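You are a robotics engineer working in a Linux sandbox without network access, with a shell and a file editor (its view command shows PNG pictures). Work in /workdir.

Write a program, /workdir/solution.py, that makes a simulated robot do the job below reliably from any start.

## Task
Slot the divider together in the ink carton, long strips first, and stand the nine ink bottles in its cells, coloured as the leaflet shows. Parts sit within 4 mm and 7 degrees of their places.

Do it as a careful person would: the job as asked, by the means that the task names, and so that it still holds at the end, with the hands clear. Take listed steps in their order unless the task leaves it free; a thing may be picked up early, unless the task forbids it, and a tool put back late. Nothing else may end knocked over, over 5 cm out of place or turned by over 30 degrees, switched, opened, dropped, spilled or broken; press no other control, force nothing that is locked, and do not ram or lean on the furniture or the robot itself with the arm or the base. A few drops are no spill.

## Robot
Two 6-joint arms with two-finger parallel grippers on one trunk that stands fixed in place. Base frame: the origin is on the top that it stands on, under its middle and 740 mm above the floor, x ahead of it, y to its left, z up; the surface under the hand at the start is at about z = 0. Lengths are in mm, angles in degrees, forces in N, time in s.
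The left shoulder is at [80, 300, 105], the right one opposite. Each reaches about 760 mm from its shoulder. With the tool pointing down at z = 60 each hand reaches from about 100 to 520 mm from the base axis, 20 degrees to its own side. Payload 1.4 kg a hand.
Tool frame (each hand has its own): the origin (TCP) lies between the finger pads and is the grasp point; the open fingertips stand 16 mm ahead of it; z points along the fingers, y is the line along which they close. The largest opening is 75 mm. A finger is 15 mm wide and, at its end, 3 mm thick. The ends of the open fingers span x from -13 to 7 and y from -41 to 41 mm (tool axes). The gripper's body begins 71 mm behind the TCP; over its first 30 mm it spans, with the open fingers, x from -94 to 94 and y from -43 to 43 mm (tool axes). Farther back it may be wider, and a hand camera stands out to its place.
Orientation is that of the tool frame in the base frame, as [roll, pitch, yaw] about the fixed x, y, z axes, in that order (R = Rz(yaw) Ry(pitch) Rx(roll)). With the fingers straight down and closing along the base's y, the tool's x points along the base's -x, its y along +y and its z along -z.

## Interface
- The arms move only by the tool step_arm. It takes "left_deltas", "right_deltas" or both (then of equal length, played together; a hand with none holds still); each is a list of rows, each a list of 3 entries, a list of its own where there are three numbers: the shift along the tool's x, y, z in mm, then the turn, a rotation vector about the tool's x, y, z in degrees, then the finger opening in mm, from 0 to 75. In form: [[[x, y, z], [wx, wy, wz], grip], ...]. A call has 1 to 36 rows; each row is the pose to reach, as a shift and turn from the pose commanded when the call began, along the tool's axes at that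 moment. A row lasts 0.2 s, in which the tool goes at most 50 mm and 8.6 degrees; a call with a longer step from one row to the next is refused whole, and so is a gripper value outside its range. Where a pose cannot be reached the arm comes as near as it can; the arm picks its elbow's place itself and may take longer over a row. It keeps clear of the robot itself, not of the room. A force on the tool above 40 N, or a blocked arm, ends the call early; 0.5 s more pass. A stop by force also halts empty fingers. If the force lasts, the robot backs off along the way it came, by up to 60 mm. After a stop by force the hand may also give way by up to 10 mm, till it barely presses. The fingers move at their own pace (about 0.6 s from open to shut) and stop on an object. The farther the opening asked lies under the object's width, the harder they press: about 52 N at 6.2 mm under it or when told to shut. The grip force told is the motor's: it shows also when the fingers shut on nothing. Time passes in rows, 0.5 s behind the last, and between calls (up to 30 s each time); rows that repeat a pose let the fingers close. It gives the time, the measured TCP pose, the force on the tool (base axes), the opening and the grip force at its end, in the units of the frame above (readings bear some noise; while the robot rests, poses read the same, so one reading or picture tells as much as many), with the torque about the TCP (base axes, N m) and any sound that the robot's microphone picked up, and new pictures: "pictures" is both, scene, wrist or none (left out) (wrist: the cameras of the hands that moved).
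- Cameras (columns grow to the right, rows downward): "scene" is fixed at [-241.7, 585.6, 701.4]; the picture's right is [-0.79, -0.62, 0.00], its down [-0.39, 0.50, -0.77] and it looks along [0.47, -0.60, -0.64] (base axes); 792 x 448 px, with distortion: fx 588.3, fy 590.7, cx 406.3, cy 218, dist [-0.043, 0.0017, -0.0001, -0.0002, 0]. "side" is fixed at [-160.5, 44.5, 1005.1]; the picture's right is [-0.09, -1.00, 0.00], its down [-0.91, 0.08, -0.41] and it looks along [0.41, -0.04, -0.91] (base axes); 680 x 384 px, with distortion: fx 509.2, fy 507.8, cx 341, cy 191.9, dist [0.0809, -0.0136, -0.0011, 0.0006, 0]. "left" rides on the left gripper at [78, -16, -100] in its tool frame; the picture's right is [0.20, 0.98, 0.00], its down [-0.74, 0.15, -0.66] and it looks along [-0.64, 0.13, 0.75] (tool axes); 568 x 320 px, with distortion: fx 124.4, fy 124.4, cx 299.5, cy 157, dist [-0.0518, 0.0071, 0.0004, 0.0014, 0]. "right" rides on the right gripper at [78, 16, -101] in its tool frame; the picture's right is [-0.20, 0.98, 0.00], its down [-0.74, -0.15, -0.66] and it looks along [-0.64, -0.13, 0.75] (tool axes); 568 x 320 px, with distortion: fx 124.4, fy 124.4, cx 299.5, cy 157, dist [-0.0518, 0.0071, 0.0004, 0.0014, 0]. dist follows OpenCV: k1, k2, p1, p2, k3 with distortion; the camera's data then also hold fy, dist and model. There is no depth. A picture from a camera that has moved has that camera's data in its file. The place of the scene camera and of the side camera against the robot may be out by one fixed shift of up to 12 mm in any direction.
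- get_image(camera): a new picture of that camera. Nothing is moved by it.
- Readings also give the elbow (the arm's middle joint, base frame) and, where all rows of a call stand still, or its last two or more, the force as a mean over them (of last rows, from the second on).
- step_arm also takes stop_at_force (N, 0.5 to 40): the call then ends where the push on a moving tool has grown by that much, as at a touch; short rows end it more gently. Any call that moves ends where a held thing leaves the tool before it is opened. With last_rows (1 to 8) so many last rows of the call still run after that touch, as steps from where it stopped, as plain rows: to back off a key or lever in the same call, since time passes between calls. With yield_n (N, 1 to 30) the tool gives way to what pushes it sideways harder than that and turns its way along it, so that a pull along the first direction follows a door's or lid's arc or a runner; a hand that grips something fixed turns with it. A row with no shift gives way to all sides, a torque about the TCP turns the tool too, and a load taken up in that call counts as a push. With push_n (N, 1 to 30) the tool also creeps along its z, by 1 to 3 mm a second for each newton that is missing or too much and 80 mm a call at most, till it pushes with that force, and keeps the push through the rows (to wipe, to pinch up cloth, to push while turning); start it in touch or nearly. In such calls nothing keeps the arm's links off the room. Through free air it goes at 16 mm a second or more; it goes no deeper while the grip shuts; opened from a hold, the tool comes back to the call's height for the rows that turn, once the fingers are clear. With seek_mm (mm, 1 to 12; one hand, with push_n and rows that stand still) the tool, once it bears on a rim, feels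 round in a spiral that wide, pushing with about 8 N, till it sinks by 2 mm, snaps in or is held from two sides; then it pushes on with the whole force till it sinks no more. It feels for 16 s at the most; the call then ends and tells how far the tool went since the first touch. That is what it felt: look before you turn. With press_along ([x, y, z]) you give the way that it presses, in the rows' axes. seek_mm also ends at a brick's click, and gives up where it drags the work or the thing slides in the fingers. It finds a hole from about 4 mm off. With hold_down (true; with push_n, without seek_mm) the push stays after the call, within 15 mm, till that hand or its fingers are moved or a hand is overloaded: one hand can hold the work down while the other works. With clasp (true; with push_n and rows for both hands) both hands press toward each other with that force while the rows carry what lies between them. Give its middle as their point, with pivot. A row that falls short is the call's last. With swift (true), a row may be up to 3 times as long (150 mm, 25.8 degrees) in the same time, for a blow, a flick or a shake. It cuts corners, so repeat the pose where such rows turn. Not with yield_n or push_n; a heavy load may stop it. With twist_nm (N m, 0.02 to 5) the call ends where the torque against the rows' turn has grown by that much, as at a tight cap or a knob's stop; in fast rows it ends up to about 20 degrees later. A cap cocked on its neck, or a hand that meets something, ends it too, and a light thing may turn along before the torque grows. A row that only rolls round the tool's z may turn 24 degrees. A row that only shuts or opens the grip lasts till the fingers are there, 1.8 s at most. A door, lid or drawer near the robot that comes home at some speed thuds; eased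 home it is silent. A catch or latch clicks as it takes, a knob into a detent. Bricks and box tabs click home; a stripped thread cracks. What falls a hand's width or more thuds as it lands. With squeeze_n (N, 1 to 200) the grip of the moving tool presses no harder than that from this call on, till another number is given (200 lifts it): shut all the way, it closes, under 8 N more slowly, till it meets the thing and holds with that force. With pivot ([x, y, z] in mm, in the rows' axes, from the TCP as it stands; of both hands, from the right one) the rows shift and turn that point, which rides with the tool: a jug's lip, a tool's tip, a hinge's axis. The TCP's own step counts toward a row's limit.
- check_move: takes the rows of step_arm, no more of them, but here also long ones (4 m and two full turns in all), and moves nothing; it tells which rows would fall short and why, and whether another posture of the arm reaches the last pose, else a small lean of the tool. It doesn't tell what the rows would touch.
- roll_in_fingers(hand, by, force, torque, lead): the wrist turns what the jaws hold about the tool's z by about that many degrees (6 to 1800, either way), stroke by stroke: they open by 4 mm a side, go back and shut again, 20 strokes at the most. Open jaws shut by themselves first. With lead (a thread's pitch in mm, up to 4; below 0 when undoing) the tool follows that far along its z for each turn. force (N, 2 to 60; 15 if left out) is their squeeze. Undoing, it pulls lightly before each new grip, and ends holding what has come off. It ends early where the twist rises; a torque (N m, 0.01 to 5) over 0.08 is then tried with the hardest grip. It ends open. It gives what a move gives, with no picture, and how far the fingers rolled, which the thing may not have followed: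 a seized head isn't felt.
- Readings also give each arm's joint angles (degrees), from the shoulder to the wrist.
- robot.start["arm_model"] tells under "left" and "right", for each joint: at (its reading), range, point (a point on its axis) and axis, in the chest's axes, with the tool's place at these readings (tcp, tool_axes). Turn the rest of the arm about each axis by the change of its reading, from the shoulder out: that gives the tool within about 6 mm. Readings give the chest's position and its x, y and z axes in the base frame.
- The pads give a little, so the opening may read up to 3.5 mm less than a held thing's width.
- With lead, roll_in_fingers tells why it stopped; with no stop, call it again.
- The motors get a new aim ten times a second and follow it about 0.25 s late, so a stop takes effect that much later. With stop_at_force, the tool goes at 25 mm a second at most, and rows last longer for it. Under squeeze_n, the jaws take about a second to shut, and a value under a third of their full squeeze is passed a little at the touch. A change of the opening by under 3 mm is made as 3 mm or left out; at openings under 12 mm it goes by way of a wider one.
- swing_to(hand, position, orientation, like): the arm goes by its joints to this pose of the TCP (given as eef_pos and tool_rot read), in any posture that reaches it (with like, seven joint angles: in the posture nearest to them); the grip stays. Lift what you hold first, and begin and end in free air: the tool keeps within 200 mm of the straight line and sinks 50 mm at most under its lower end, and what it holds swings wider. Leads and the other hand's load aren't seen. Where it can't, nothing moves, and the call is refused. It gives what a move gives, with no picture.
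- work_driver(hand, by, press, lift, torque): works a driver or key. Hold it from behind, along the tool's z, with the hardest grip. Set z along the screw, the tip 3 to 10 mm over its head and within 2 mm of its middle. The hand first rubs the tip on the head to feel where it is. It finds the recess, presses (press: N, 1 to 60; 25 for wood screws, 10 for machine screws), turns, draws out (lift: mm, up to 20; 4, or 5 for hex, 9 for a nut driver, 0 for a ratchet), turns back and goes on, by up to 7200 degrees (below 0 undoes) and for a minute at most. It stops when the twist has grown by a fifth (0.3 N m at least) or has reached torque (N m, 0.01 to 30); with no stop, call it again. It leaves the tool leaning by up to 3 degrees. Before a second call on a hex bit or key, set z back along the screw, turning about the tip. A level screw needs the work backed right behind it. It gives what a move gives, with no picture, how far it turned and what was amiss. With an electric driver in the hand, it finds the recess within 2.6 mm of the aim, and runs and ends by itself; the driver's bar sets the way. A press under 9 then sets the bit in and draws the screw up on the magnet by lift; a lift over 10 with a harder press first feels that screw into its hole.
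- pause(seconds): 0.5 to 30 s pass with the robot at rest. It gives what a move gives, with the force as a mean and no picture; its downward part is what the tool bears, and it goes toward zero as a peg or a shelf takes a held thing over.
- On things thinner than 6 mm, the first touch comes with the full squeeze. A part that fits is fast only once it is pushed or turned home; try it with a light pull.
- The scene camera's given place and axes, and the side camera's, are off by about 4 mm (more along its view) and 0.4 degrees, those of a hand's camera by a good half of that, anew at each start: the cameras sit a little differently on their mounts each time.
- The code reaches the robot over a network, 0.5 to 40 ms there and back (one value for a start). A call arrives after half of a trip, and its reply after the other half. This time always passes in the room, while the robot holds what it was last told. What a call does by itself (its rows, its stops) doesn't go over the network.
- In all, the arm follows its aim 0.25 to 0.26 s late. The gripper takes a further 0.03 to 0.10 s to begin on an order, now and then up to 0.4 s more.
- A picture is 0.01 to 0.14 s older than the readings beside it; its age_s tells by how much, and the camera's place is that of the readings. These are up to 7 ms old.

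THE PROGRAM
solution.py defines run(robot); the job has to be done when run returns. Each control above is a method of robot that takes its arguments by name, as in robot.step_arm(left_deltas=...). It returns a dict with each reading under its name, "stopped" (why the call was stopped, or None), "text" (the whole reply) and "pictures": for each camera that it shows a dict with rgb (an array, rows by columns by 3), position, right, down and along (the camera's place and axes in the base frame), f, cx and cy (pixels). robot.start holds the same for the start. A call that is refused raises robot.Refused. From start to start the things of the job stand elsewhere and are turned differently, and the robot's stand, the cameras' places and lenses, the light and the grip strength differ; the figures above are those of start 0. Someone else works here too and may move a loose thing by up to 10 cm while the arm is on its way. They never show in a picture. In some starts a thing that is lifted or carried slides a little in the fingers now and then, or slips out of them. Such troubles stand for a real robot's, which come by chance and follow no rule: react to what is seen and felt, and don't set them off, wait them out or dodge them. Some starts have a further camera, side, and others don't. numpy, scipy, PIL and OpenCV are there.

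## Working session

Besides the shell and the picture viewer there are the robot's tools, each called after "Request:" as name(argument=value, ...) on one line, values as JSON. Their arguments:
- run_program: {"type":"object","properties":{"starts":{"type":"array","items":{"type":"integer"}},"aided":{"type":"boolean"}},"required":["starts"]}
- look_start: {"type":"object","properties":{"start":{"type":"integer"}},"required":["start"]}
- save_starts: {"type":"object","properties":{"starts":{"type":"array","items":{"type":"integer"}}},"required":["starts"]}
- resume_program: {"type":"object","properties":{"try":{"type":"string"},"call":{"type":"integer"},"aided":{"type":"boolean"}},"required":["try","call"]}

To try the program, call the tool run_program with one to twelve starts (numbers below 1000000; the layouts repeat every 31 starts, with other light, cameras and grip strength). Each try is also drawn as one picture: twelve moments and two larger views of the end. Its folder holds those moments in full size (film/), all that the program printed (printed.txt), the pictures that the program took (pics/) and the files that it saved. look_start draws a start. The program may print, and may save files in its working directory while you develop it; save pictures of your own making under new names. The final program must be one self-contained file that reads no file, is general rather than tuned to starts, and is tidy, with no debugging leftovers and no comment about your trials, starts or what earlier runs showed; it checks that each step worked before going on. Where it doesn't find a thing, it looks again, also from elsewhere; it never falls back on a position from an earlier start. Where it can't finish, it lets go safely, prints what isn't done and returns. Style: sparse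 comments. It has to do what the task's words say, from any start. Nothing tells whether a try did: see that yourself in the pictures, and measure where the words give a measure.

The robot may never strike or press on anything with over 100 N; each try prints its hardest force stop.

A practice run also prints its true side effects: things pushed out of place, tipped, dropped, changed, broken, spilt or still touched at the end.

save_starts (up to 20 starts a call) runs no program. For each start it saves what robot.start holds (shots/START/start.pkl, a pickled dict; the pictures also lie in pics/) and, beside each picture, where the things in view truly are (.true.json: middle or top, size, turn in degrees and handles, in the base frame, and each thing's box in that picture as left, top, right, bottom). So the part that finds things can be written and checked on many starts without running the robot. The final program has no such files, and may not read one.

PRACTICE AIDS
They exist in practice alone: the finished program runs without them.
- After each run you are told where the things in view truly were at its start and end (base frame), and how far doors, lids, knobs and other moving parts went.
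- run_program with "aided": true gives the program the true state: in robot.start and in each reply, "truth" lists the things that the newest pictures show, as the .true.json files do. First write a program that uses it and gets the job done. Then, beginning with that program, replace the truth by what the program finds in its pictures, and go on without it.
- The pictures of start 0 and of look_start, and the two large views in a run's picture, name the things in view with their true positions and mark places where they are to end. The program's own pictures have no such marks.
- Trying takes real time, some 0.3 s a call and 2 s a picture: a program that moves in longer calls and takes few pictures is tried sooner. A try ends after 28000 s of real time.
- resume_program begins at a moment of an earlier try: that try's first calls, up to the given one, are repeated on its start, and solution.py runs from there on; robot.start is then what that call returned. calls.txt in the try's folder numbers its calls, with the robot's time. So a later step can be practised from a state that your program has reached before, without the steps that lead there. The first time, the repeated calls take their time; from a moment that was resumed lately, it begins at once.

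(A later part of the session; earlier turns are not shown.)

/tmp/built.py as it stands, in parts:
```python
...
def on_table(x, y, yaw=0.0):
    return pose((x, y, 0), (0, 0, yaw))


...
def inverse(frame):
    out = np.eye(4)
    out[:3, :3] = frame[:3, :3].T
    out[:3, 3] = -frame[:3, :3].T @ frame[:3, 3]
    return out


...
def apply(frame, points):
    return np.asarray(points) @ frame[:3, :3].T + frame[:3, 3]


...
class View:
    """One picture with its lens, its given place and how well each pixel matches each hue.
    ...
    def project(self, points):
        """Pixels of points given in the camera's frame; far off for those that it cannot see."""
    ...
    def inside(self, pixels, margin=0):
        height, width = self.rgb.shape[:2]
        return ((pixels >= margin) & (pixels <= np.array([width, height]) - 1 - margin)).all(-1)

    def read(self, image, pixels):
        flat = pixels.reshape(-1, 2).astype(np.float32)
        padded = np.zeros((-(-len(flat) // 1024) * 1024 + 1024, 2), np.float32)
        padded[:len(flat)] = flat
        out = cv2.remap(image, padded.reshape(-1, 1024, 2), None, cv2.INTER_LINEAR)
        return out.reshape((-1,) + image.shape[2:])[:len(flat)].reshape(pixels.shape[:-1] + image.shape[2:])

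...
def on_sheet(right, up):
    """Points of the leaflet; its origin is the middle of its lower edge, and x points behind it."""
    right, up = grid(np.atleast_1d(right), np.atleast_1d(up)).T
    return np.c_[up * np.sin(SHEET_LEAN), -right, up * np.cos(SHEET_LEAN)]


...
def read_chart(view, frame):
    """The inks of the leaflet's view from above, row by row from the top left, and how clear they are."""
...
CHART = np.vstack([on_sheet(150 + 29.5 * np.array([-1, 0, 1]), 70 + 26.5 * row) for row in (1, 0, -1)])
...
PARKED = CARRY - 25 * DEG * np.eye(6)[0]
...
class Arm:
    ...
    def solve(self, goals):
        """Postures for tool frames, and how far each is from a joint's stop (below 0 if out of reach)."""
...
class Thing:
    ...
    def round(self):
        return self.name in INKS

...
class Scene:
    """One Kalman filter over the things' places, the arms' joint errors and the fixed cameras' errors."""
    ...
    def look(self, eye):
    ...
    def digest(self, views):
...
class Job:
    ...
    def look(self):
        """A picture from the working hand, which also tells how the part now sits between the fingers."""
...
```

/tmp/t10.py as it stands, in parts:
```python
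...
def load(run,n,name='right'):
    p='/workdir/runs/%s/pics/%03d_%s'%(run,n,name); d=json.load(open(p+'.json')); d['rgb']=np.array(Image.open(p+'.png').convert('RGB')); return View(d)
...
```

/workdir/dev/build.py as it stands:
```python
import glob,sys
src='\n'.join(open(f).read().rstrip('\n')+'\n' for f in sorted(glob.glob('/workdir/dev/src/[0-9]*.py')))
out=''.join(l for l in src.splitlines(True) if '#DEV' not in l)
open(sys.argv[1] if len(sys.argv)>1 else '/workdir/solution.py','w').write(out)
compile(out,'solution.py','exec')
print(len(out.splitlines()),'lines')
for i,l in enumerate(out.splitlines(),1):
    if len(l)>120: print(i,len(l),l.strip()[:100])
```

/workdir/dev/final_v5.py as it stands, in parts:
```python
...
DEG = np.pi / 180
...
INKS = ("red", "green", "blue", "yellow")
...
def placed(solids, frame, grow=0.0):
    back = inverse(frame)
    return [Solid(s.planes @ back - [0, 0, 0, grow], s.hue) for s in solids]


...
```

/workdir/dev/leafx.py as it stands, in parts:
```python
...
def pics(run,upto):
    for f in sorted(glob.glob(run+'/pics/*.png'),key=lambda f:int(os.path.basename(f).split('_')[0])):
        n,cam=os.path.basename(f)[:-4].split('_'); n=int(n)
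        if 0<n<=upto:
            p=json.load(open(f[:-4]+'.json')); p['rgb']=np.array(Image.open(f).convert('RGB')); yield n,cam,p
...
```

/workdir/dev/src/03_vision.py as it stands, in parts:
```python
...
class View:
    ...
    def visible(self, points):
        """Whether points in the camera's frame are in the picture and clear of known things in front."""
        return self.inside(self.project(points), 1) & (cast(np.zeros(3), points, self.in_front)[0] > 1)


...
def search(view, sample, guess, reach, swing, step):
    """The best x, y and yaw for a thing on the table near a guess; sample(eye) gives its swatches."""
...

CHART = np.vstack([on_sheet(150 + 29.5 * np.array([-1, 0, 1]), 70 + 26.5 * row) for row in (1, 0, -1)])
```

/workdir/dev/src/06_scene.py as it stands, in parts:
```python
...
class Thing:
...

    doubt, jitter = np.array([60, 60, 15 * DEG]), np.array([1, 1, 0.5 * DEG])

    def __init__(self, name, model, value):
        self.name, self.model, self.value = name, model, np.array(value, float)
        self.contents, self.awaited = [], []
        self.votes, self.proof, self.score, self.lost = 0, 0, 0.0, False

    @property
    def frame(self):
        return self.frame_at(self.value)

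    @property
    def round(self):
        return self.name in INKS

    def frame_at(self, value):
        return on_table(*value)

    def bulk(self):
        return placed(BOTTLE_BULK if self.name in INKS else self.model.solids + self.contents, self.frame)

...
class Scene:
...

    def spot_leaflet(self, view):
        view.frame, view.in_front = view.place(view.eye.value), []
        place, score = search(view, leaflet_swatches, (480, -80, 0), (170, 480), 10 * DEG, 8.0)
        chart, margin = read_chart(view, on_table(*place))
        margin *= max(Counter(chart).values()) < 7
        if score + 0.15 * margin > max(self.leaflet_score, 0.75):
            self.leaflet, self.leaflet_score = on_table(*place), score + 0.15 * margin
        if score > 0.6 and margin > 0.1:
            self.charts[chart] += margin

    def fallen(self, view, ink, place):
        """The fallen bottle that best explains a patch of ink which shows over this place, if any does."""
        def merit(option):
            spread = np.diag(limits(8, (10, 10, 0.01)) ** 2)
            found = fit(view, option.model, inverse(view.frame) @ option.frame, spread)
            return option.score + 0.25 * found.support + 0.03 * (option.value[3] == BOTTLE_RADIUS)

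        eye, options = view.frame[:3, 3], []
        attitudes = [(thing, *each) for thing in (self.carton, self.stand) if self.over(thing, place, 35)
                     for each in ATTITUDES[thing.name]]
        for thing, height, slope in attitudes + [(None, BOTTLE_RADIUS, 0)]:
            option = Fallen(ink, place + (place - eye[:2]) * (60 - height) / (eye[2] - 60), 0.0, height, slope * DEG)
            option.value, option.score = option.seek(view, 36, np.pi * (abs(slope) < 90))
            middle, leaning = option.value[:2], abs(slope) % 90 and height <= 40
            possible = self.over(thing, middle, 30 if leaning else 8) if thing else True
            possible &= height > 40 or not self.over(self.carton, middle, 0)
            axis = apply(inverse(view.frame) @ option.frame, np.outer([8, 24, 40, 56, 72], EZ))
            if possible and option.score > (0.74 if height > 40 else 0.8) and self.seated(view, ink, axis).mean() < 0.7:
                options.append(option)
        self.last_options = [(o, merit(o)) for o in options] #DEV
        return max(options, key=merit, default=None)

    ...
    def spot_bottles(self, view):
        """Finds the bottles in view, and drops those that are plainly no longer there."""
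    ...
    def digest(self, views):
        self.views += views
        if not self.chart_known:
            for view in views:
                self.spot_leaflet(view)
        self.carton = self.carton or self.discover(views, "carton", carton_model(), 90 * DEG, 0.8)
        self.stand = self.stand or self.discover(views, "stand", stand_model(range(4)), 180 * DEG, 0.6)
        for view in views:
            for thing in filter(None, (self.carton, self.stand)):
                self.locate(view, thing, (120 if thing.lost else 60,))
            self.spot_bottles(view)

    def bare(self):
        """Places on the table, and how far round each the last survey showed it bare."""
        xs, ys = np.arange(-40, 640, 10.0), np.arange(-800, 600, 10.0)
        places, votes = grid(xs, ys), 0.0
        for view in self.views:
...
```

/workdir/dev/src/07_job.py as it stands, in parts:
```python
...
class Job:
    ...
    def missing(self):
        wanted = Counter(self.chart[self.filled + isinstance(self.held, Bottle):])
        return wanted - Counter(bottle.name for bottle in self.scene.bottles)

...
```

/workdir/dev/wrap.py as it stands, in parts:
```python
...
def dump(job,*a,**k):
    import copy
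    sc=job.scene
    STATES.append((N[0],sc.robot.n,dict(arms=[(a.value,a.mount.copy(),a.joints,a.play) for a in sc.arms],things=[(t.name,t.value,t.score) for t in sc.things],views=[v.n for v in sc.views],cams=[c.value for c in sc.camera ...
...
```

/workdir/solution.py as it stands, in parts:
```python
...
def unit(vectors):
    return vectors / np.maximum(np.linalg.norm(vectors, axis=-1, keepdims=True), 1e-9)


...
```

```bash
cd /workdir/dev; cat > leafst.py <<'E'
from leafx import *
import pickle
res=pickle.load(open('leafall.pkl','rb')); TRUE='bgrgygrgb'
data=[]
for run,out in res:
    P={n:p for n,cam,p in pics(run,20)}
    for n,cam,place,score,casts in out:
        if score<=0.6: continue
        v=View(P[n],casts); frame=on_table(*place)
        shifts = on_sheet(*[np.arange(-16, 17, 2)] * 2)
        points = CHART[:, None] + on_sheet([-4, 0, 4], [-4, 0, 4])
        pixels = v.project(apply(inverse(v.frame) @ frame, shifts[:, None, None] + points))
        chart,margin=read_chart(v,frame)
        data.append(dict(run=run.split('/')[-1],n=n,cam=cam,place=place,score=score,chroma=v.read(v.chroma,pixels).astype(np.float16),inside=v.inside(pixels).all(-1),chart=''.join(c[0] for c in chart),margin=margin))
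pickle.dump(data,open('leafd.pkl','wb'))
print(len(data))
for cam in ('scene','side','left','right'):
    m=[d['margin'] for d in data if d['cam']==cam and d['chart']==TRUE]; print(cam,len(m),np.percentile(m,[0,5,25,50,75]) if m else '')
for d in data:
    if d['chart']!=TRUE and d['margin']>0.1: print(d['run'],d['n'],d['cam'],d['chart'],'%.2f %.2f'%(d['margin'],d['score']),d['place'])
V=defaultdict(Counter)
for d in data:
    if d['margin']>0.1 and max(Counter(d['chart']).values())<7: V[d['run']][d['chart']]+=d['margin']
print(sorted((round(float(V[r.split('/')[-1]][TRUE]),2),r.split('/')[-1]) for r,_ in res)[:20])
E
time PYTHONPATH=.:$PYTHONPATH python leafst.py
```

```text
800
scene 109 [0.   0.01 0.29 0.59 0.74]
side 131 [0.   0.17 0.52 0.68 0.84]
left 36 [0.01 0.02 0.16 0.71 0.9 ]
right 140 [0.   0.03 0.24 0.51 0.81]
020_start35 10 left bbbbbbbbb 0.14 0.61 [454.08 270.08  -0.13]
020_start38 7 left bbbbbbbbb 0.15 0.71 [402.24 229.44  -0.15]
020_start39 7 left bbbbbbbbb 0.10 0.65 [455.04 267.2   -0.15]
020_start43 7 left bbbbbbbbb 0.17 0.70 [493.44 275.52  -0.13]
020_start45 19 right bgrgygggb 0.39 0.73 [417.28  25.28  -0.03]
031_start47 8 left bbbbbbbbb 0.26 0.66 [490.56 264.32   0.1 ]
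021_start49 8 left bbbbbbbbb 0.18 0.69 [352.96 355.52  -0.13]
021_start50 8 left bbbbbbbbb 0.14 0.64 [491.84 297.28  -0.03]
021_start52 8 left bbbbbbbbb 0.13 0.67 [444.48 280.32  -0.07]
021_start55 11 left bbbbbbbbb 0.17 0.63 [466.24 254.72  -0.1 ]
021_start57 9 right bbbbbbbbb 0.20 0.63 [512.64 121.6   -0.2 ]
021_start59 18 right bgrgygrgg 0.53 0.68 [ 563.84 -416.64   -0.03]
023_start200 20 right bgrgygggb 0.41 0.73 [424.    28.48  -0.04]
023_start202 8 left bbbbbbbbb 0.24 0.66 [486.4  276.48   0.07]
023_start203 8 left bbbbbbbbb 0.17 0.70 [468.16 284.8   -0.15]
023_start204 7 side bbbbbbbbb 0.46 0.63 [363.2  365.44  -0.03]
023_start204 8 left bbbbbbbbb 0.19 0.68 [352.96 358.72  -0.13]
025_start213 11 left bbbbbbbbb 0.15 0.65 [481.28 250.24  -0.15]
032_start214 18 right bgrgygrgg 0.40 0.66 [ 557.76 -412.48    0.  ]
029_start222 8 left bbbbbbbbb 0.11 0.69 [482.88 286.72  -0.1 ]
029_start227 8 left bbbbbbbbb 0.16 0.67 [487.36 264.64   0.03]
029_start227 18 right bgrgygrgr 0.14 0.65 [ 492.48 -250.56    0.03]
030_start229 11 left bbbbbbbbb 0.17 0.65 [497.6  226.56   0.03]
030_start231 20 right bgrgygggb 0.43 0.72 [426.24  24.    -0.06]
030_start234 8 left bbbbbbbbb 0.14 0.67 [458.24 283.2   -0.13]
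030_start235 8 left bbbbbbbbb 0.34 0.68 [340.16 352.    -0.07]
032_start241 11 left bbbbbbbbb 0.15 0.64 [463.68 260.48  -0.1 ]
032_start243 9 right bbbbbbbbb 0.23 0.63 [513.92 137.6   -0.17]
032_start245 18 right bgrgygrgg 0.43 0.67 [ 562.56 -414.72   -0.03]
034_start255 8 left bbbbbbbbb 0.14 0.70 [390.4  238.08  -0.1 ]
033_start258 8 left bbbbbbbbb 0.27 0.66 [483.84 259.52   0.07]
033_start258 18 right bgrgygrgr 0.12 0.63 [ 489.92 -249.28    0.03]
034_start266 8 left bbbbbbbbb 0.24 0.68 [351.68 354.56  -0.13]
034_start266 11 left bbbbbbbbb 0.24 0.61 [361.92 363.2   -0.17]
034_start317 8 left bbbbbbbbb 0.11 0.70 [395.84 228.8   -0.08]
035_start260 8 left bbbbbbbbb 0.18 0.70 [490.56 272.64  -0.08]
035_start260 11 left bbbbbbbbb 0.16 0.66 [505.92 229.12  -0.04]
035_start262 20 right bgrgygggb 0.39 0.72 [425.92  29.76  -0.06]
035_start264 8 left bbbbbbbbb 0.17 0.68 [502.08 281.28   0.  ]
041_start265 8 left bbbbbbbbb 0.10 0.66 [463.68 277.44  -0.1 ]
041_start408 8 left bbbbbbbbb 0.14 0.66 [477.12 277.76  -0.08]
041_start461 8 left bbbbbbbbb 0.10 0.72 [459.84 268.8   -0.1 ]
046_start478 8 left bbbbbbbbb 0.22 0.66 [421.12 285.12  -0.1 ]
041_start481 8 left bbbbbbbbb 0.15 0.68 [496.96 268.8    0.04]
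046_start20 20 right bgrgygggb 0.26 0.64 [474.56 154.24   0.07]
046_start452 8 left bbbbbbbbb 0.27 0.68 [344.96 358.72  -0.13]
046_start452 11 left bbbbbbbbb 0.30 0.61 [359.36 366.72  -0.15]
046_start452 14 left bbbbbbbbb 0.40 0.61 [389.76 361.92  -0.22]
046_start458 11 left bbbbbbbbb 0.21 0.63 [460.48 262.4   -0.1 ]
047_start632 8 left bbbbbbbbb 0.18 0.69 [491.84 270.08  -0.1 ]
047_start632 11 left bbbbbbbbb 0.11 0.66 [499.2  217.92   0.  ]
047_start632 14 left bbbbbbbbb 0.14 0.60 [460.16 211.2   -0.04]
047_start638 7 side bbbbbbbbb 0.12 0.63 [368.64 345.92  -0.03]
047_start638 8 left bbbbbbbbb 0.22 0.68 [349.44 353.6   -0.13]
047_start638 11 left bbbbbbbbb 0.20 0.60 [361.92 356.8   -0.17]
047_start641 8 left bbbbbbbbb 0.11 0.66 [444.16 260.48  -0.1 ]
047_start647 11 left bbbbbbbbb 0.21 0.64 [477.44 252.16  -0.16]
050_start715 11 left bbbbbbbbb 0.12 0.62 [460.8  270.72  -0.17]
050_start727 20 right bgrgygggb 0.27 0.72 [425.28  22.08  -0.03]
050_start730 8 left bbbbbbbbb 0.15 0.67 [463.68 265.6   -0.1 ]
050_start739 9 right bbbbbbbbb 0.16 0.62 [504.96 132.8   -0.15]
051_start814 8 left bbbbbbbbb 0.11 0.65 [447.68 266.56  -0.07]
051_start818 8 left bbbbbbbbb 0.19 0.68 [495.68 268.16  -0.07]
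051_start818 11 left bbbbbbbbb 0.11 0.66 [501.44 216.64   0.03]
051_start831 8 left bbbbbbbbb 0.14 0.65 [459.84 288.    -0.03]
051_start834 18 right bgrgygrgg 0.36 0.68 [ 560.64 -412.8    -0.03]
[(0.0, '021_start52'), (0.12, '051_start834'), (0.21, '031_start230'), (0.29, '020_start38'), (0.29, '050_start715'), (0.35, '041_start261'), (0.36, '020_start39'), (0.36, '046_start478'), (0.38, '046_start207'), (0.41, '020_start33'), (0.51, '047_start644'), (0.55, '020_start35'), (0.55, '041_start265'), (0.56, '033_start253'), (0.58, '021_start59'), (0.63, '033_start252'), (0.64, '021_start57'), (0.71, '035_start348'), (0.72, '032_start245'), (0.73, '031_start238')]
real	0m50.737s
user	0m45.637s
sys	0m4.866s
```

```bash
cd /workdir/dev; cat > leafs2.py <<'E'
from lib import *
import pickle
data=pickle.load(open('leafd.pkl','rb')); TRUE='bgrgygrgb'
aims={'r':(0.9,0),'g':(-0.5,-0.4),'b':(-0.35,0.65),'y':(0.2,-1.1)}
A=np.array([aims[c] for c in TRUE]); U=unit(A)
C=defaultdict(list)
for d in data:
    if d['chart']!=TRUE: continue
    ch=d['chroma'].astype(np.float32).mean(2)
    b=(ch*U).sum((1,2)).argmax()
    for c,x in zip(TRUE,ch[b]): C[c].append(x)
for c in 'rgby':
    x=np.array(C[c]); print(c,len(x)); print(np.percentile(x,[1,5,25,50,75,95,99],axis=0).T)
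    print(np.percentile(np.degrees(np.arctan2(x[:,1],x[:,0]))%360 if c!='r' else np.degrees(np.arctan2(x[:,1],x[:,0])),[1,5,50,95,99]),np.percentile(np.linalg.norm(x,axis=1),[1,5,50,95]))
E
PYTHONPATH=.:$PYTHONPATH python leafs2.py; grep -n "read_chart\|chart" src/*.py | cut -c1-170; sed -n '/^def scores/,/^def search/p' ../solution.py
```

```text
r 832
[[ 0.42  0.67  0.8   0.88  0.93  0.99  1.04]
 [-0.1  -0.08 -0.05 -0.03 -0.01  0.02  0.04]]
[-8.03 -6.24 -1.88  0.96  2.59] [0.43 0.68 0.89 0.99]
g 1664
[[-0.83 -0.78 -0.7  -0.64 -0.57 -0.49 -0.45]
 [-0.49 -0.47 -0.44 -0.42 -0.4  -0.37 -0.35]]
[209.56 210.49 213.66 218.5  220.56] [0.57 0.62 0.77 0.91]
b 832
[[-0.5  -0.46 -0.4  -0.36 -0.31 -0.25 -0.22]
 [ 0.34  0.4   0.47  0.52  0.56  0.59  0.61]]
[117.77 120.02 124.53 128.91 130.84] [0.4  0.47 0.64 0.74]
y 416
[[ 0.12  0.13  0.14  0.16  0.17  0.19  0.2 ]
 [-1.18 -1.14 -1.03 -0.95 -0.87 -0.8  -0.75]]
[276.37 277.16 279.4  281.21 281.72] [0.76 0.81 0.96 1.15]
src/03_vision.py:367:def read_chart(view, frame):
src/06_scene.py:102:        self.leaflet, self.leaflet_score, self.charts = None, 0.0, Counter()
src/06_scene.py:109:    def chart_known(self):
src/06_scene.py:110:        return max(self.charts.values(), default=0) > 1
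src/06_scene.py:246:        chart, margin = read_chart(view, on_table(*place))
src/06_scene.py:247:        margin *= max(Counter(chart).values()) < 7
src/06_scene.py:251:            self.charts[chart] += margin
src/06_scene.py:336:        if not self.chart_known:
src/07_job.py:167:        self.slots, self.strips, self.chart, self.filled = [0, 1, 2, 3], [], (), 0
src/07_job.py:267:            self.chart = max(scene.charts, key=scene.charts.get, default=())
src/07_job.py:269:            if found and scene.chart_known and not self.missing():
src/07_job.py:271:        if not (found and self.chart):
src/07_job.py:304:        wanted = Counter(self.chart[self.filled + isinstance(self.held, Bottle):])
src/07_job.py:804:        for ink, cell in zip(self.chart, CELLS):
def scores(view, groups, frame, shifts):
    """Mean match of the groups for each shift along the table; hidden points count as unsure."""
    to_camera = inverse(view.frame)
    moves = (np.c_[shifts, np.zeros(len(shifts))] @ to_camera[:3, :3].T).astype(np.float32)
    total, weight = np.zeros(len(shifts)), 0.0
    for hue, points in groups.items():
        points = apply(to_camera @ frame, points).astype(np.float32)
        share = 0.4 if hue in ("line", "pale") else 1.0
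        clear = cast(np.zeros(3), points, view.in_front)[0] > 1
        pixels = view.project(points[clear] + moves[:, None])
        inside = view.inside(pixels)
        unsure = 0.3 * (len(points) - inside.sum(1)) + 1e-3
        matched = (view.read(view.match(hue), pixels) * inside).sum(1)
        total += share * (matched + 0.4 * unsure) / (inside.sum(1) + unsure)
        weight += share
    return total / weight


def search(view, sample, guess, reach, swing, step):
```

```bash
cd /workdir/dev; cat > leafs3.py <<'E'
from lib import *
import pickle
data=pickle.load(open('leafd.pkl','rb')); TRUE='bgrgygrgb'
PR=np.array([(0.85,-0.03),(-0.62,-0.42),(-0.36,0.52),(0.16,-0.95)])
for w in (0.3,0.35):
  V=defaultdict(Counter); V2=defaultdict(Counter); bad=[]
  for d in data:
    ch=d['chroma'].astype(np.float32).mean(2)
    m=np.exp(-np.sum((ch[...,None,:]-PR)**2,-1)/w**2); cl=m.max(-1)
    b=(cl.mean(1)+cl.min(1)).argmax(); chart=''.join('rgby'[k] for k in m[b].argmax(1)); mg=cl[b].min()
    mg*=max(Counter(chart).values())<7
    V[d['run']]; V2[d['run']]
    if mg>0.1:
        V[d['run']][chart]+=mg
        if d['cam']!='side': V2[d['run']][chart]+=mg
        if chart!=TRUE: bad.append('%s %d %s %.2f'%(d['run'],d['n'],chart,mg))
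  print(w,len(bad),bad)
  for X in (V,V2):
    print(sorted((round(float(v[TRUE]-max([0]+[x for k,x in v.items() if k!=TRUE])),2),round(float(v[TRUE]),2),r) for r,v in X.items())[:12])
E
PYTHONPATH=.:$PYTHONPATH python leafs3.py
```

```text
0.3 21 ['020_start45 19 bgrgygggb 0.76', '021_start59 18 bgrgygrgg 0.87', '023_start200 20 bgrgygggb 0.64', '032_start214 18 bgrgygrgg 0.90', '029_start227 18 bgrgygrgr 0.34', '030_start229 20 bgrgygbgb 0.76', '030_start231 20 bgrgygggb 0.76', '030_start235 18 gyggyggyg 0.19', '031_start238 8 bbbbbbggg 0.14', '032_start245 18 bgrgygrgg 0.87', '033_start258 18 bgrgygrgr 0.25', '034_start266 18 gyggyggyg 0.16', '035_start260 20 bgrgygbgb 0.83', '035_start262 20 bgrgygggb 0.73', '046_start20 20 bgrgygggb 0.47', '047_start632 20 bgrgygbgb 0.74', '049_start640 20 bgrgygggb 0.42', '050_start727 20 bgrgygggb 0.64', '051_start818 20 bgrgygbgb 0.80', '051_start821 11 ggyggyggy 0.16', '051_start834 18 bgrgygrgg 0.87']
[(0.67, 1.54, '021_start59'), (0.72, 1.58, '051_start834'), (0.82, 0.98, '051_start821'), (0.85, 1.72, '032_start245'), (0.88, 0.88, '020_start38'), (0.93, 0.93, '046_start478'), (0.93, 1.83, '032_start214'), (0.97, 0.97, '024_start201'), (0.98, 0.98, '023_start208'), (0.98, 0.98, '035_start263'), (0.98, 0.98, '051_start828'), (1.44, 1.44, '041_start261')]
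[(-0.3, 0.57, '021_start59'), (-0.16, 0.0, '051_start821'), (-0.12, 0.75, '032_start245'), (-0.11, 0.76, '051_start834'), (-0.03, 0.88, '032_start214'), (0.0, 0.0, '023_start208'), (0.0, 0.0, '024_start201'), (0.0, 0.0, '035_start263'), (0.0, 0.0, '046_start478'), (0.0, 0.0, '051_start828'), (0.46, 0.8, '029_start227'), (0.52, 0.52, '041_start261')]
0.35 30 ['020_start45 19 bgrgygggb 0.82', '021_start55 18 bgrgygrrb 0.14', '021_start57 8 bbbbbbggg 0.19', '021_start59 18 bgrgygrgg 0.90', '023_start200 20 bgrgygggb 0.72', '025_start212 8 bbbbbbggg 0.15', '032_start214 18 bgrgygrgg 0.93', '029_start227 18 bgrgygrgr 0.45', '030_start229 20 bgrgygbgb 0.82', '030_start231 20 bgrgygggb 0.82', '030_start235 18 gyggyggyg 0.30', '031_start238 8 bbbbbbggg 0.26', '032_start241 18 bgrgygrrb 0.11', '032_start245 18 bgrgygrgg 0.90', '033_start258 18 bgrgygrgr 0.36', '034_start266 18 gyggyggyg 0.30', '035_start260 20 bgrgygbgb 0.87', '035_start262 20 bgrgygggb 0.79', '035_start263 11 gyygyygyg 0.26', '046_start20 20 bgrgygggb 0.58', '046_start414 11 bbrgygrgb 0.11', '046_start452 18 ggyggyggy 0.19', '047_start632 20 bgrgygbgb 0.80', '047_start638 6 gggbbgbbb 0.24', '049_start640 20 bgrgygggb 0.53', '050_start727 20 bgrgygggb 0.72', '050_start739 8 bbbbbbggg 0.18', '051_start818 20 bgrgygbgb 0.85', '051_start821 11 ggyggyggy 0.26', '051_start834 18 bgrgygrgg 0.90']
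[(0.72, 0.99, '051_start821'), (0.73, 0.99, '035_start263'), (0.74, 1.64, '021_start59'), (0.78, 1.68, '051_start834'), (0.89, 1.79, '032_start245'), (0.91, 0.91, '020_start38'), (0.94, 1.87, '032_start214'), (0.95, 0.95, '046_start478'), (0.98, 0.98, '024_start201'), (0.99, 0.99, '023_start208'), (0.99, 0.99, '051_start828'), (1.39, 1.84, '029_start227')]
[(-0.26, 0.0, '035_start263'), (-0.26, 0.0, '051_start821'), (-0.24, 0.66, '021_start59'), (-0.1, 0.81, '032_start245'), (-0.08, 0.82, '051_start834'), (-0.02, 0.91, '032_start214'), (0.0, 0.0, '023_start208'), (0.0, 0.0, '024_start201'), (0.0, 0.0, '046_start478'), (0.0, 0.0, '051_start828'), (0.4, 0.85, '029_start227'), (0.61, 0.98, '033_start258')]
```

```bash
cd /workdir/dev; cp -r src src_bak15; python - <<'E'
import re
def sub(p,a,b):
    s=open(p).read(); assert s.count(a)==1,(p,a,s.count(a)); open(p,'w').write(s.replace(a,b))
p='src/03_vision.py'; s=open(p).read()
i=s.index('def read_chart'); j=s.index('CHART = np.vstack')
new='''def read_chart(view, frame):
    """How well each cell of the leaflet's view from above, row by row from the top left, shows each ink."""
    shifts = on_sheet(*[np.arange(-16, 17, 2)] * 2)
    points = apply(frame, shifts[:, None, None] + CHART[:, None] + on_sheet([-4, 0, 4], [-4, 0, 4]))
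    hues = view.read(view.chroma, view.project(points)).mean(2)
    matches = np.exp(-np.sum((hues[..., None, :] - PRINTED_HUES) ** 2, -1) / 0.3 ** 2)
    clarity = matches.max(-1)
    best = (clarity.mean(1) + clarity.min(1)).argmax()
    is_chart = clarity[best].min() > 0.3 and np.bincount(matches[best].argmax(1)).max() < 7
    return matches[best] * view.visible(points[best]).all(1)[:, None] * is_chart


'''
s=s[:i]+new+s[j:]
s=s.rstrip('\n')+'\nPRINTED_HUES = np.array([(0.85, -0.03), (-0.62, -0.42), (-0.36, 0.52), (0.16, -0.95)])\n'
open(p,'w').write(s)
p='src/06_scene.py'
sub(p,"self.leaflet, self.leaflet_score, self.charts = None, 0.0, Counter()","self.leaflet, self.leaflet_score, self.inks = None, 0.0, np.zeros((len(CHART), len(INKS)))")
sub(p,'''    @property
    def chart_known(self):
        return max(self.charts.values(), default=0) > 1
''','''    def chart(self, lead):
        """The ink of each cell, if the votes for it lead by this much in all cells."""
        ranked = np.sort(self.inks, 1)
        return tuple(INKS[k] for k in self.inks.argmax(1)) if (ranked[:, -1] - ranked[:, -2]).min() > lead else ()
''')
s=open(p).read(); i=s.index('    def spot_leaflet'); j=s.index('    def fallen')
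s=s[:i]+'''    def spot_leaflet(self, view):
        """The leaflet's frame in the camera's, if the picture shows it."""
        view.frame, view.in_front = view.place(view.eye.value), []
        place, score = search(view, leaflet_swatches, (480, -80, 0), (170, 480), 10 * DEG, 8.0)
        frame = inverse(view.frame) @ on_table(*place)
        merit = score + 0.1 * read_chart(view, frame).max(1).min()
        if merit > max(self.leaflet_score, 0.75):
            self.leaflet, self.leaflet_score = on_table(*place), merit
        return frame if score > 0.6 else None

    def read_leaflet(self, view, frame):
        """Adds a picture's votes for the inks, leaving out the cells that a bottle hides."""
        view.frame = view.place(view.eye.value)
        view.in_front = placed([solid for bottle in self.bottles for solid in bottle.bulk()], inverse(view.frame), 5.0)
        self.inks += read_chart(view, frame)

'''+s[j:]
open(p,'w').write(s)
sub(p,'''        if not self.chart_known:
            for view in views:
                self.spot_leaflet(view)
''','''        sheets = [] if self.chart(1.0) else [(view, self.spot_leaflet(view)) for view in views]
''')
sub(p,'''            self.spot_bottles(view)

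    def bare''','''            self.spot_bottles(view)
        for view, frame in sheets:
            if frame is not None:
                self.read_leaflet(view, frame)

    def bare''')
p='src/07_job.py'
sub(p,"self.chart = max(scene.charts, key=scene.charts.get, default=())","self.chart = scene.chart(0.3) or self.chart")
sub(p,"if found and scene.chart_known and not self.missing():","if found and scene.chart(1.0) and not self.missing():")
E
python build.py /tmp/cand.py; diff final_v5.py /tmp/cand.py | head -120; sed -n '/^class Arm/,/def solve/p' /tmp/cand.py | head -90; cat ../runs/051_start834/calls.txt | head -24 | tr '\n' ';'
```

```text
2162 lines
633c633
<     """The inks of the leaflet's view from above, row by row from the top left, and how clear they are."""
---
>     """How well each cell of the leaflet's view from above, row by row from the top left, shows each ink."""
635,641c635,641
<     points = CHART[:, None] + on_sheet([-4, 0, 4], [-4, 0, 4])
<     pixels = view.project(apply(inverse(view.frame) @ frame, shifts[:, None, None] + points))
<     matches = np.stack([view.read(view.match(ink), pixels).mean(-1) for ink in INKS], -1)
<     ranked = np.sort(matches, -1)
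<     margins = ranked[..., -1] - ranked[..., -2]
<     best = (margins.mean(1) + margins.min(1)).argmax()
<     return tuple(INKS[k] for k in matches[best].argmax(1)), margins[best].min()
---
>     points = apply(frame, shifts[:, None, None] + CHART[:, None] + on_sheet([-4, 0, 4], [-4, 0, 4]))
>     hues = view.read(view.chroma, view.project(points)).mean(2)
>     matches = np.exp(-np.sum((hues[..., None, :] - PRINTED_HUES) ** 2, -1) / 0.3 ** 2)
>     clarity = matches.max(-1)
>     best = (clarity.mean(1) + clarity.min(1)).argmax()
>     is_chart = clarity[best].min() > 0.3 and np.bincount(matches[best].argmax(1)).max() < 7
>     return matches[best] * view.visible(points[best]).all(1)[:, None] * is_chart
644a645
> PRINTED_HUES = np.array([(0.85, -0.03), (-0.62, -0.42), (-0.36, 0.52), (0.16, -0.95)])
1060c1061
<         self.leaflet, self.leaflet_score, self.charts = None, 0.0, Counter()
---
>         self.leaflet, self.leaflet_score, self.inks = None, 0.0, np.zeros((len(CHART), len(INKS)))
1066,1068c1067,1070
<     @property
<     def chart_known(self):
<         return max(self.charts.values(), default=0) > 1
---
>     def chart(self, lead):
>         """The ink of each cell, if the votes for it lead by this much in all cells."""
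>         ranked = np.sort(self.inks, 1)
>         return tuple(INKS[k] for k in self.inks.argmax(1)) if (ranked[:, -1] - ranked[:, -2]).min() > lead else ()
1199a1202
>         """The leaflet's frame in the camera's, if the picture shows it."""
1202,1207c1205,1215
<         chart, margin = read_chart(view, on_table(*place))
<         margin *= max(Counter(chart).values()) < 7
<         if score + 0.15 * margin > max(self.leaflet_score, 0.75):
<             self.leaflet, self.leaflet_score = on_table(*place), score + 0.15 * margin
<         if score > 0.6 and margin > 0.1:
<             self.charts[chart] += margin
---
>         frame = inverse(view.frame) @ on_table(*place)
>         merit = score + 0.1 * read_chart(view, frame).max(1).min()
>         if merit > max(self.leaflet_score, 0.75):
>             self.leaflet, self.leaflet_score = on_table(*place), merit
>         return frame if score > 0.6 else None
> 
>     def read_leaflet(self, view, frame):
>         """Adds a picture's votes for the inks, leaving out the cells that a bottle hides."""
>         view.frame = view.place(view.eye.value)
>         view.in_front = placed([solid for bottle in self.bottles for solid in bottle.bulk()], inverse(view.frame), 5.0)
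>         self.inks += read_chart(view, frame)
1291,1293c1299
<         if not self.chart_known:
<             for view in views:
<                 self.spot_leaflet(view)
---
>         sheets = [] if self.chart(1.0) else [(view, self.spot_leaflet(view)) for view in views]
1299a1306,1308
>         for view, frame in sheets:
>             if frame is not None:
>                 self.read_leaflet(view, frame)
1588c1597
<             self.chart = max(scene.charts, key=scene.charts.get, default=())
---
>             self.chart = scene.chart(0.3) or self.chart
1590c1599
<             if found and scene.chart_known and not self.missing():
---
>             if found and scene.chart(1.0) and not self.missing():
class Arm:
    """One arm: its kinematics, and moves that allow for the friction and play in its joints.

    A posture holds the true angles: the readings less the play, plus the estimated errors in value.
    """

    def __init__(self, robot, name):
        self.robot, self.name = robot, name
        model, chest = robot.start["arm_model"][name], np.array(robot.start["chest position"]) * EZ
        self.real = np.linalg.norm(model["axis"], axis=1) > 0.5
        self.zero, self.limits = (np.radians(model[key])[self.real] for key in ("at", "range"))
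        self.points = np.array(model["point"])[self.real] + chest
        self.axes = unit(np.array(model["axis"])[self.real])
        self.tcp = pose(np.array(model["tcp"]) + chest, rotvec(np.array(model["tool_axes"]).T))
        self.mount = inverse(self.tcp) @ View(robot.start["pictures"][name]).frame
        self.value, self.play, self.joints = np.zeros(6), np.zeros(6), self.zero
        self.lag = np.c_[np.zeros(6), np.ones(6)]
        self.lag_spread = np.tile(np.diag([0.2 * DEG, 0.15]) ** 2, (6, 1, 1))
        self.grip = self.opening = 75.0
        self.aim, self.aim_known = self.zero, False
        self.keep_clear, self.wariness = [], 0.0

    @property
    def posture(self):
        return self.joints - self.play + self.value

    @property
    def frame(self):
        return self.tool(self.posture)

    def camera(self, change=0.0):
        return self.tool(self.posture + change) @ self.mount

    def links(self, joints):
        """How each link has moved from the model's posture, for any number of postures."""
        angles = (np.asarray(joints) - self.zero)[..., None, None]
        cross = np.cross(np.eye(3), self.axes[:, None])
        moves = np.zeros(angles.shape[:-2] + (4, 4))
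        moves[..., :3, :3] = np.eye(3) + np.sin(angles) * cross + (1 - np.cos(angles)) * (cross @ cross)
        moves[..., :3, 3] = self.points - (moves[..., :3, :3] @ self.points[..., None])[..., 0]
        moves[..., 3, 3] = 1
        for k in range(1, 6):
            moves[..., k, :, :] = moves[..., k - 1, :, :] @ moves[..., k, :, :]
        return moves

    def tool(self, joints):
        return self.links(joints)[..., 5, :, :] @ self.tcp

    def pivots(self, links):
        return (links[..., :3, :3] @ self.points[..., None])[..., 0] + links[..., :3, 3]

    def slopes(self, links):
        """The TCP's shift and the tool's turn, in base axes, for a turn of each joint."""
        axes = (links[..., :3, :3] @ self.axes[..., None])[..., 0]
        levers = (links[..., 5:, :, :] @ self.tcp)[..., :3, 3] - self.pivots(links)
        return np.concatenate([np.cross(axes, levers), axes], -1).swapaxes(-1, -2)

    def solve(self, goals):
1 1.0 s swing_to;2 1.7 s swing_to;3 4.6 s step_arm;4 9.1 s step_arm;5 9.2 s get_image;6 9.2 s get_image;7 9.3 s get_image;8 9.4 s get_image;9 12.2 s step_arm;10 12.2 s get_image;11 14.8 s step_arm;12 14.8 s get_image;13 19.1 s step_arm;14 21.9 s step_arm;15 21.9 s get_image;16 24.4 s step_arm;17 24.5 s get_image;18 28.9 s step_arm;19 60.8 s step_arm;20 60.8 s get_image;21 65.8 s step_arm;22 66.7 s step_arm;23 66.7 s get_image;24 71.7 s step_arm;
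```

```bash
cd /workdir; ls shots | sort -n | tr '\n' ' '; echo; n=0; for r in runs/0[2-5]*; do [ -f $r/pics/006_scene.png ] && [ ! -f $r/pics/000_side.png ] && echo -n "$(basename $r) "; done; sed -n '/    def solve/,/    def note/p' /tmp/cand.py | head -40
```

```text
0 1 2 3 4 5 6 7 8 9 10 11 12 13 14 15 16 17 18 19 20 21 22 23 24 25 26 27 28 29 30 31 62 93 100 101 102 103 104 105 106 107 400 401 402 403 404 405 406 407 408 409 410 411 412 413 414 415 416 417 418 419 420 421 422 423 424 425 426 427 428 429 430 431 432 433 434 435 436 437 438 439 440 441 442 443 444 445 446 447 448 449 450 451 452 453 454 455 456 457 458 459 460 461 462 463 464 465 466 467 468 469 470 471 472 473 474 475 476 477 478 479 480 481 482 483 484 485 486 487 488 489 490 491 492 493 494 495 496 497 498 499 1000 1001 1002 1003 50000 50001 50002 900000 900001 
    def solve(self, goals):
        """Postures for tool frames, and how far each is from a joint's stop (below 0 if out of reach)."""
        shape, goals = np.shape(goals)[:-2], np.reshape(goals, (-1, 4, 4))
        joints = np.tile(np.radians([0.0, 10, 100, 60, 90, 0]), (len(goals), 1))
        away = goals[:, :2, 3] - 45 * goals[:, :2, 0] - 165 * goals[:, :2, 2] - self.points[0, :2]
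        joints[:, 0] = np.arctan2(away[:, 1], away[:, 0]) * self.axes[0, 2]
        for _ in range(12):
            links = self.links(joints)
            tool = links[:, 5] @ self.tcp
            error = np.c_[goals[:, :3, 3] - tool[:, :3, 3], rotvec(goals[:, :3, :3] @ tool[:, :3, :3].swapaxes(1, 2))]
            miss = (abs(error) * [1, 1, 1, 200, 200, 200]).max(1)
            if miss.max() < 0.01:
                break
            step = np.linalg.solve(self.slopes(links) + 1e-9 * np.eye(6), error[..., None])[..., 0]
            step /= np.maximum(abs(step[:, :5]).max(1, keepdims=True) / 0.5, 1)
            joints = np.clip(joints + step, *(self.limits + [-0.2, 0.2]).T)
        return joints.reshape(shape + (6,)), np.where(miss < 0.1, self.room(joints), -1.0).reshape(shape)

    def room(self, postures):
        """The least angle left to a stop, to a stretched elbow or to a straight wrist."""
        low = np.maximum(self.limits[:, 0], np.radians([-180, -180, 22, -180, 30, -180]))
        high = np.minimum(self.limits[:, 1], np.radians([180, 180, 165, 180, 150, 180]))
        return np.minimum(postures - self.value - low, high - postures + self.value).min(-1)

    def note(self, reply):
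```

Request:
save_starts(starts=[834,214,227,229,231,245,258,260,262,632,640,727,818,821,235,266,263,208,478,828])

```text
shots/834: start.pkl, pics/000_scene.true.json, pics/000_right.true.json, pics/000_left.true.json, pics/000_side.true.json
shots/214: start.pkl, pics/000_scene.true.json, pics/000_right.true.json, pics/000_left.true.json, pics/000_side.true.json
shots/227: start.pkl, pics/000_scene.true.json, pics/000_right.true.json, pics/000_left.true.json, pics/000_side.true.json
shots/229: start.pkl, pics/000_scene.true.json, pics/000_right.true.json, pics/000_left.true.json, pics/000_side.true.json
shots/231: start.pkl, pics/000_scene.true.json, pics/000_right.true.json, pics/000_left.true.json, pics/000_side.true.json
shots/245: start.pkl, pics/000_scene.true.json, pics/000_right.true.json, pics/000_left.true.json, pics/000_side.true.json
shots/258: start.pkl, pics/000_scene.true.json, pics/000_right.true.json, pics/000_left.true.json, pics/000_side.true.json
shots/260: start.pkl, pics/000_scene.true.json, pics/000_right.true.json, pics/000_left.true.json, pics/000_side.true.json
shots/262: start.pkl, pics/000_scene.true.json, pics/000_right.true.json, pics/000_left.true.json, pics/000_side.true.json
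shots/632: start.pkl, pics/000_scene.true.json, pics/000_right.true.json, pics/000_left.true.json, pics/000_side.true.json
shots/640: start.pkl, pics/000_scene.true.json, pics/000_right.true.json, pics/000_left.true.json, pics/000_side.true.json
shots/727: start.pkl, pics/000_scene.true.json, pics/000_right.true.json, pics/000_left.true.json, pics/000_side.true.json
shots/818: start.pkl, pics/000_scene.true.json, pics/000_right.true.json, pics/000_left.true.json, pics/000_side.true.json
shots/821: start.pkl, pics/000_scene.true.json, pics/000_right.true.json, pics/000_left.true.json, pics/000_side.true.json
shots/235: start.pkl, pics/000_scene.true.json, pics/000_right.true.json, pics/000_left.true.json, pics/000_side.true.json
shots/266: start.pkl, pics/000_scene.true.json, pics/000_right.true.json, pics/000_left.true.json, pics/000_side.true.json
shots/263: start.pkl, pics/000_scene.true.json, pics/000_right.true.json, pics/000_left.true.json, pics/000_side.true.json
shots/208: start.pkl, pics/000_scene.true.json, pics/000_right.true.json, pics/000_left.true.json, pics/000_side.true.json
shots/478: start.pkl, pics/000_scene.true.json, pics/000_right.true.json, pics/000_left.true.json, pics/000_side.true.json
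shots/828: start.pkl, pics/000_scene.true.json, pics/000_right.true.json, pics/000_left.true.json, pics/000_side.true.json
```

```bash
cd /workdir/dev; cat > leafr.py <<'E'
import os; os.environ['OMP_NUM_THREADS']=os.environ['OPENBLAS_NUM_THREADS']='1'
from leafx import *
import pickle,types,multiprocessing as mp
cv2.setNumThreads(1)
def one(job):
    run,skip=job; s=run.split('start')[1]
    start=pickle.load(open(f'/workdir/shots/{s}/start.pkl','rb')); rob=types.SimpleNamespace(start=start); sc=Scene(rob)
    given={a.name:a.mount.copy() for a in sc.arms}
    P=list(pics(run,46)); first=[x for x in P if x[0]<=20]; second=[x for x in P if x[0]>20]
    rounds=[first]+([second] if [x[1] for x in second]==['left']*3+['right']*3 else [])
    out=[]
    for R in rounds:
        views=[]
        for n,cam,p in R:
            if cam==skip: continue
            eye=[e for e in sc.arms+sc.cameras if e.name==cam][0]
            for a in sc.arms: a.joints=PARKED.copy()
            if eye in sc.arms:
                eye.joints,room=eye.solve(View(p).frame@inverse(given[cam])); assert room!=-1,(run,n)
            rob.get_image=lambda camera:{'pictures':{camera:p}}
            views.append(sc.look(eye))
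        sc.digest(views); r=np.sort(sc.inks,1)
        out.append('%s lead %.2f second %.2f n=%d'%(''.join(c[0] for c in sc.chart(0.3)) or '-',(r[:,-1]-r[:,-2]).min(),r[:,-2].max(),len(sc.bottles)))
        if sc.chart(1.0): break
    return '%s %s %s | %s'%(os.path.basename(run),skip or '',None if sc.leaflet is None else sc.leaflet[:2,3].round(),' | '.join(out))
if __name__=='__main__':
    seen={}
    for r in sorted(glob.glob('/workdir/runs/0[2-5]*')):
        if os.path.exists(r+'/pics/006_scene.png'): seen[r.split('start')[1]]=r
    jobs=[(seen[s],skip) for s in sys.argv[1:] for skip in (None,'side')]
    with mp.Pool(2) as Q:
        for l in Q.imap(one,jobs): print(l,flush=True)
E
time PYTHONPATH=.:$PYTHONPATH python leafr.py 834 214 227 229 231 245 258 260 262 632 640 727 818 821 235 266 263 208 478 828 20 452
```

```text
051_start834  [ 547. -420.] | bgrgygrgb lead 1.68 second 0.00 n=9
051_start834 side [ 558. -433.] | bgrgygrgb lead 0.85 second 0.00 n=9 | bgrgygrgb lead 1.34 second 0.00 n=9
032_start214  [ 549. -415.] | bgrgygrgb lead 1.90 second 0.00 n=9
032_start214 side [ 550. -411.] | bgrgygrgb lead 0.91 second 0.00 n=9 | bgrgygrgb lead 1.59 second 0.00 n=9
029_start227  [ 557. -260.] | bgrgygrgb lead 1.79 second 0.00 n=10
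029_start227 side [ 580. -282.] | bgrgygrgb lead 0.80 second 0.00 n=9 | bgrgygrgb lead 2.89 second 0.00 n=9
030_start229  [ 565. -153.] | bgrgygrgb lead 1.98 second 0.00 n=9
030_start229 side [ 561. -159.] | bgrgygrgb lead 0.99 second 0.00 n=9
030_start231  [469.  46.] | bgrgygrgb lead 3.91 second 0.00 n=9
030_start231 side [476.  54.] | bgrgygrgb lead 2.91 second 0.00 n=9
032_start245  [ 557. -418.] | bgrgygrgb lead 1.77 second 0.00 n=9
032_start245 side [ 556. -432.] | bgrgygrgb lead 0.80 second 0.00 n=9 | bgrgygrgb lead 1.35 second 0.00 n=9
033_start258  [ 564. -261.] | bgrgygrgb lead 1.00 second 0.00 n=9
033_start258 side [ 564. -265.] | - lead 0.00 second 0.00 n=9
035_start260  [ 565. -153.] | bgrgygrgb lead 1.96 second 0.00 n=9
035_start260 side [ 574. -158.] | bgrgygrgb lead 0.98 second 0.00 n=9
035_start262  [476.  44.] | bgrgygrgb lead 2.98 second 0.00 n=9
035_start262 side [476.  44.] | bgrgygrgb lead 1.98 second 0.00 n=9
047_start632  [ 585. -162.] | bgrgygrgb lead 1.96 second 0.00 n=11
047_start632 side [ 577. -162.] | bgrgygrgb lead 0.97 second 0.00 n=9
049_start640  [460. 153.] | bgrgygrgb lead 4.11 second 0.00 n=9
049_start640 side [460. 180.] | bgrgygrgb lead 3.12 second 0.00 n=9
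050_start727  [468.  38.] | bgrgygrgb lead 2.95 second 0.00 n=9
050_start727 side [469.  18.] | bgrgygrgb lead 1.97 second 0.00 n=9
051_start818  [ 565. -177.] | bgrgygrgb lead 1.99 second 0.00 n=9
051_start818 side [ 571. -171.] | bgrgygrgb lead 1.00 second 0.00 n=9
051_start821  [438. 130.] | bgrgygrgb lead 0.98 second 0.00 n=9 | bgrgygrgb lead 2.38 second 0.00 n=9
051_start821 side [429. 128.] | - lead 0.00 second 0.00 n=8 | bgrgygrgb lead 1.39 second 0.00 n=9
030_start235  [ 446. -108.] | bgrgygrgb lead 3.85 second 0.00 n=9
030_start235 side [ 442. -113.] | bgrgygrgb lead 2.86 second 0.00 n=9
034_start266  [ 469. -110.] | bgrgygrgb lead 3.89 second 0.00 n=9
034_start266 side [ 461. -102.] | bgrgygrgb lead 2.89 second 0.00 n=9
035_start263  [432. 129.] | bgrgygrgb lead 0.98 second 0.00 n=9 | bgrgygrgb lead 2.49 second 0.00 n=9
035_start263 side [423. 124.] | - lead 0.00 second 0.00 n=9 | bgrgygrgb lead 1.50 second 0.00 n=9
023_start208  [449. 167.] | bgrgygrgb lead 0.98 second 0.00 n=9
023_start208 side None | - lead 0.00 second 0.00 n=8
046_start478  [ 574. -223.] | bgrgygrgb lead 0.93 second 0.00 n=9 | bgrgygrgb lead 3.10 second 0.00 n=9
046_start478 side [ 575. -213.] | - lead 0.00 second 0.00 n=9 | bgrgygrgb lead 2.17 second 0.00 n=9
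051_start828  [454. 156.] | bgrgygrgb lead 0.98 second 0.00 n=8 | bgrgygrgb lead 2.60 second 0.00 n=9
051_start828 side [446. 166.] | - lead 0.00 second 0.00 n=8 | bgrgygrgb lead 1.60 second 0.00 n=9
046_start20  [469. 150.] | bgrgygrgb lead 3.23 second 0.00 n=9
046_start20 side [457. 177.] | bgrgygrgb lead 2.23 second 0.00 n=9
046_start452  [ 453. -104.] | bgrgygrgb lead 3.86 second 0.00 n=9
046_start452 side [ 445. -119.] | bgrgygrgb lead 2.90 second 0.00 n=9
real	8m54.653s
user	17m17.483s
sys	0m6.361s
```

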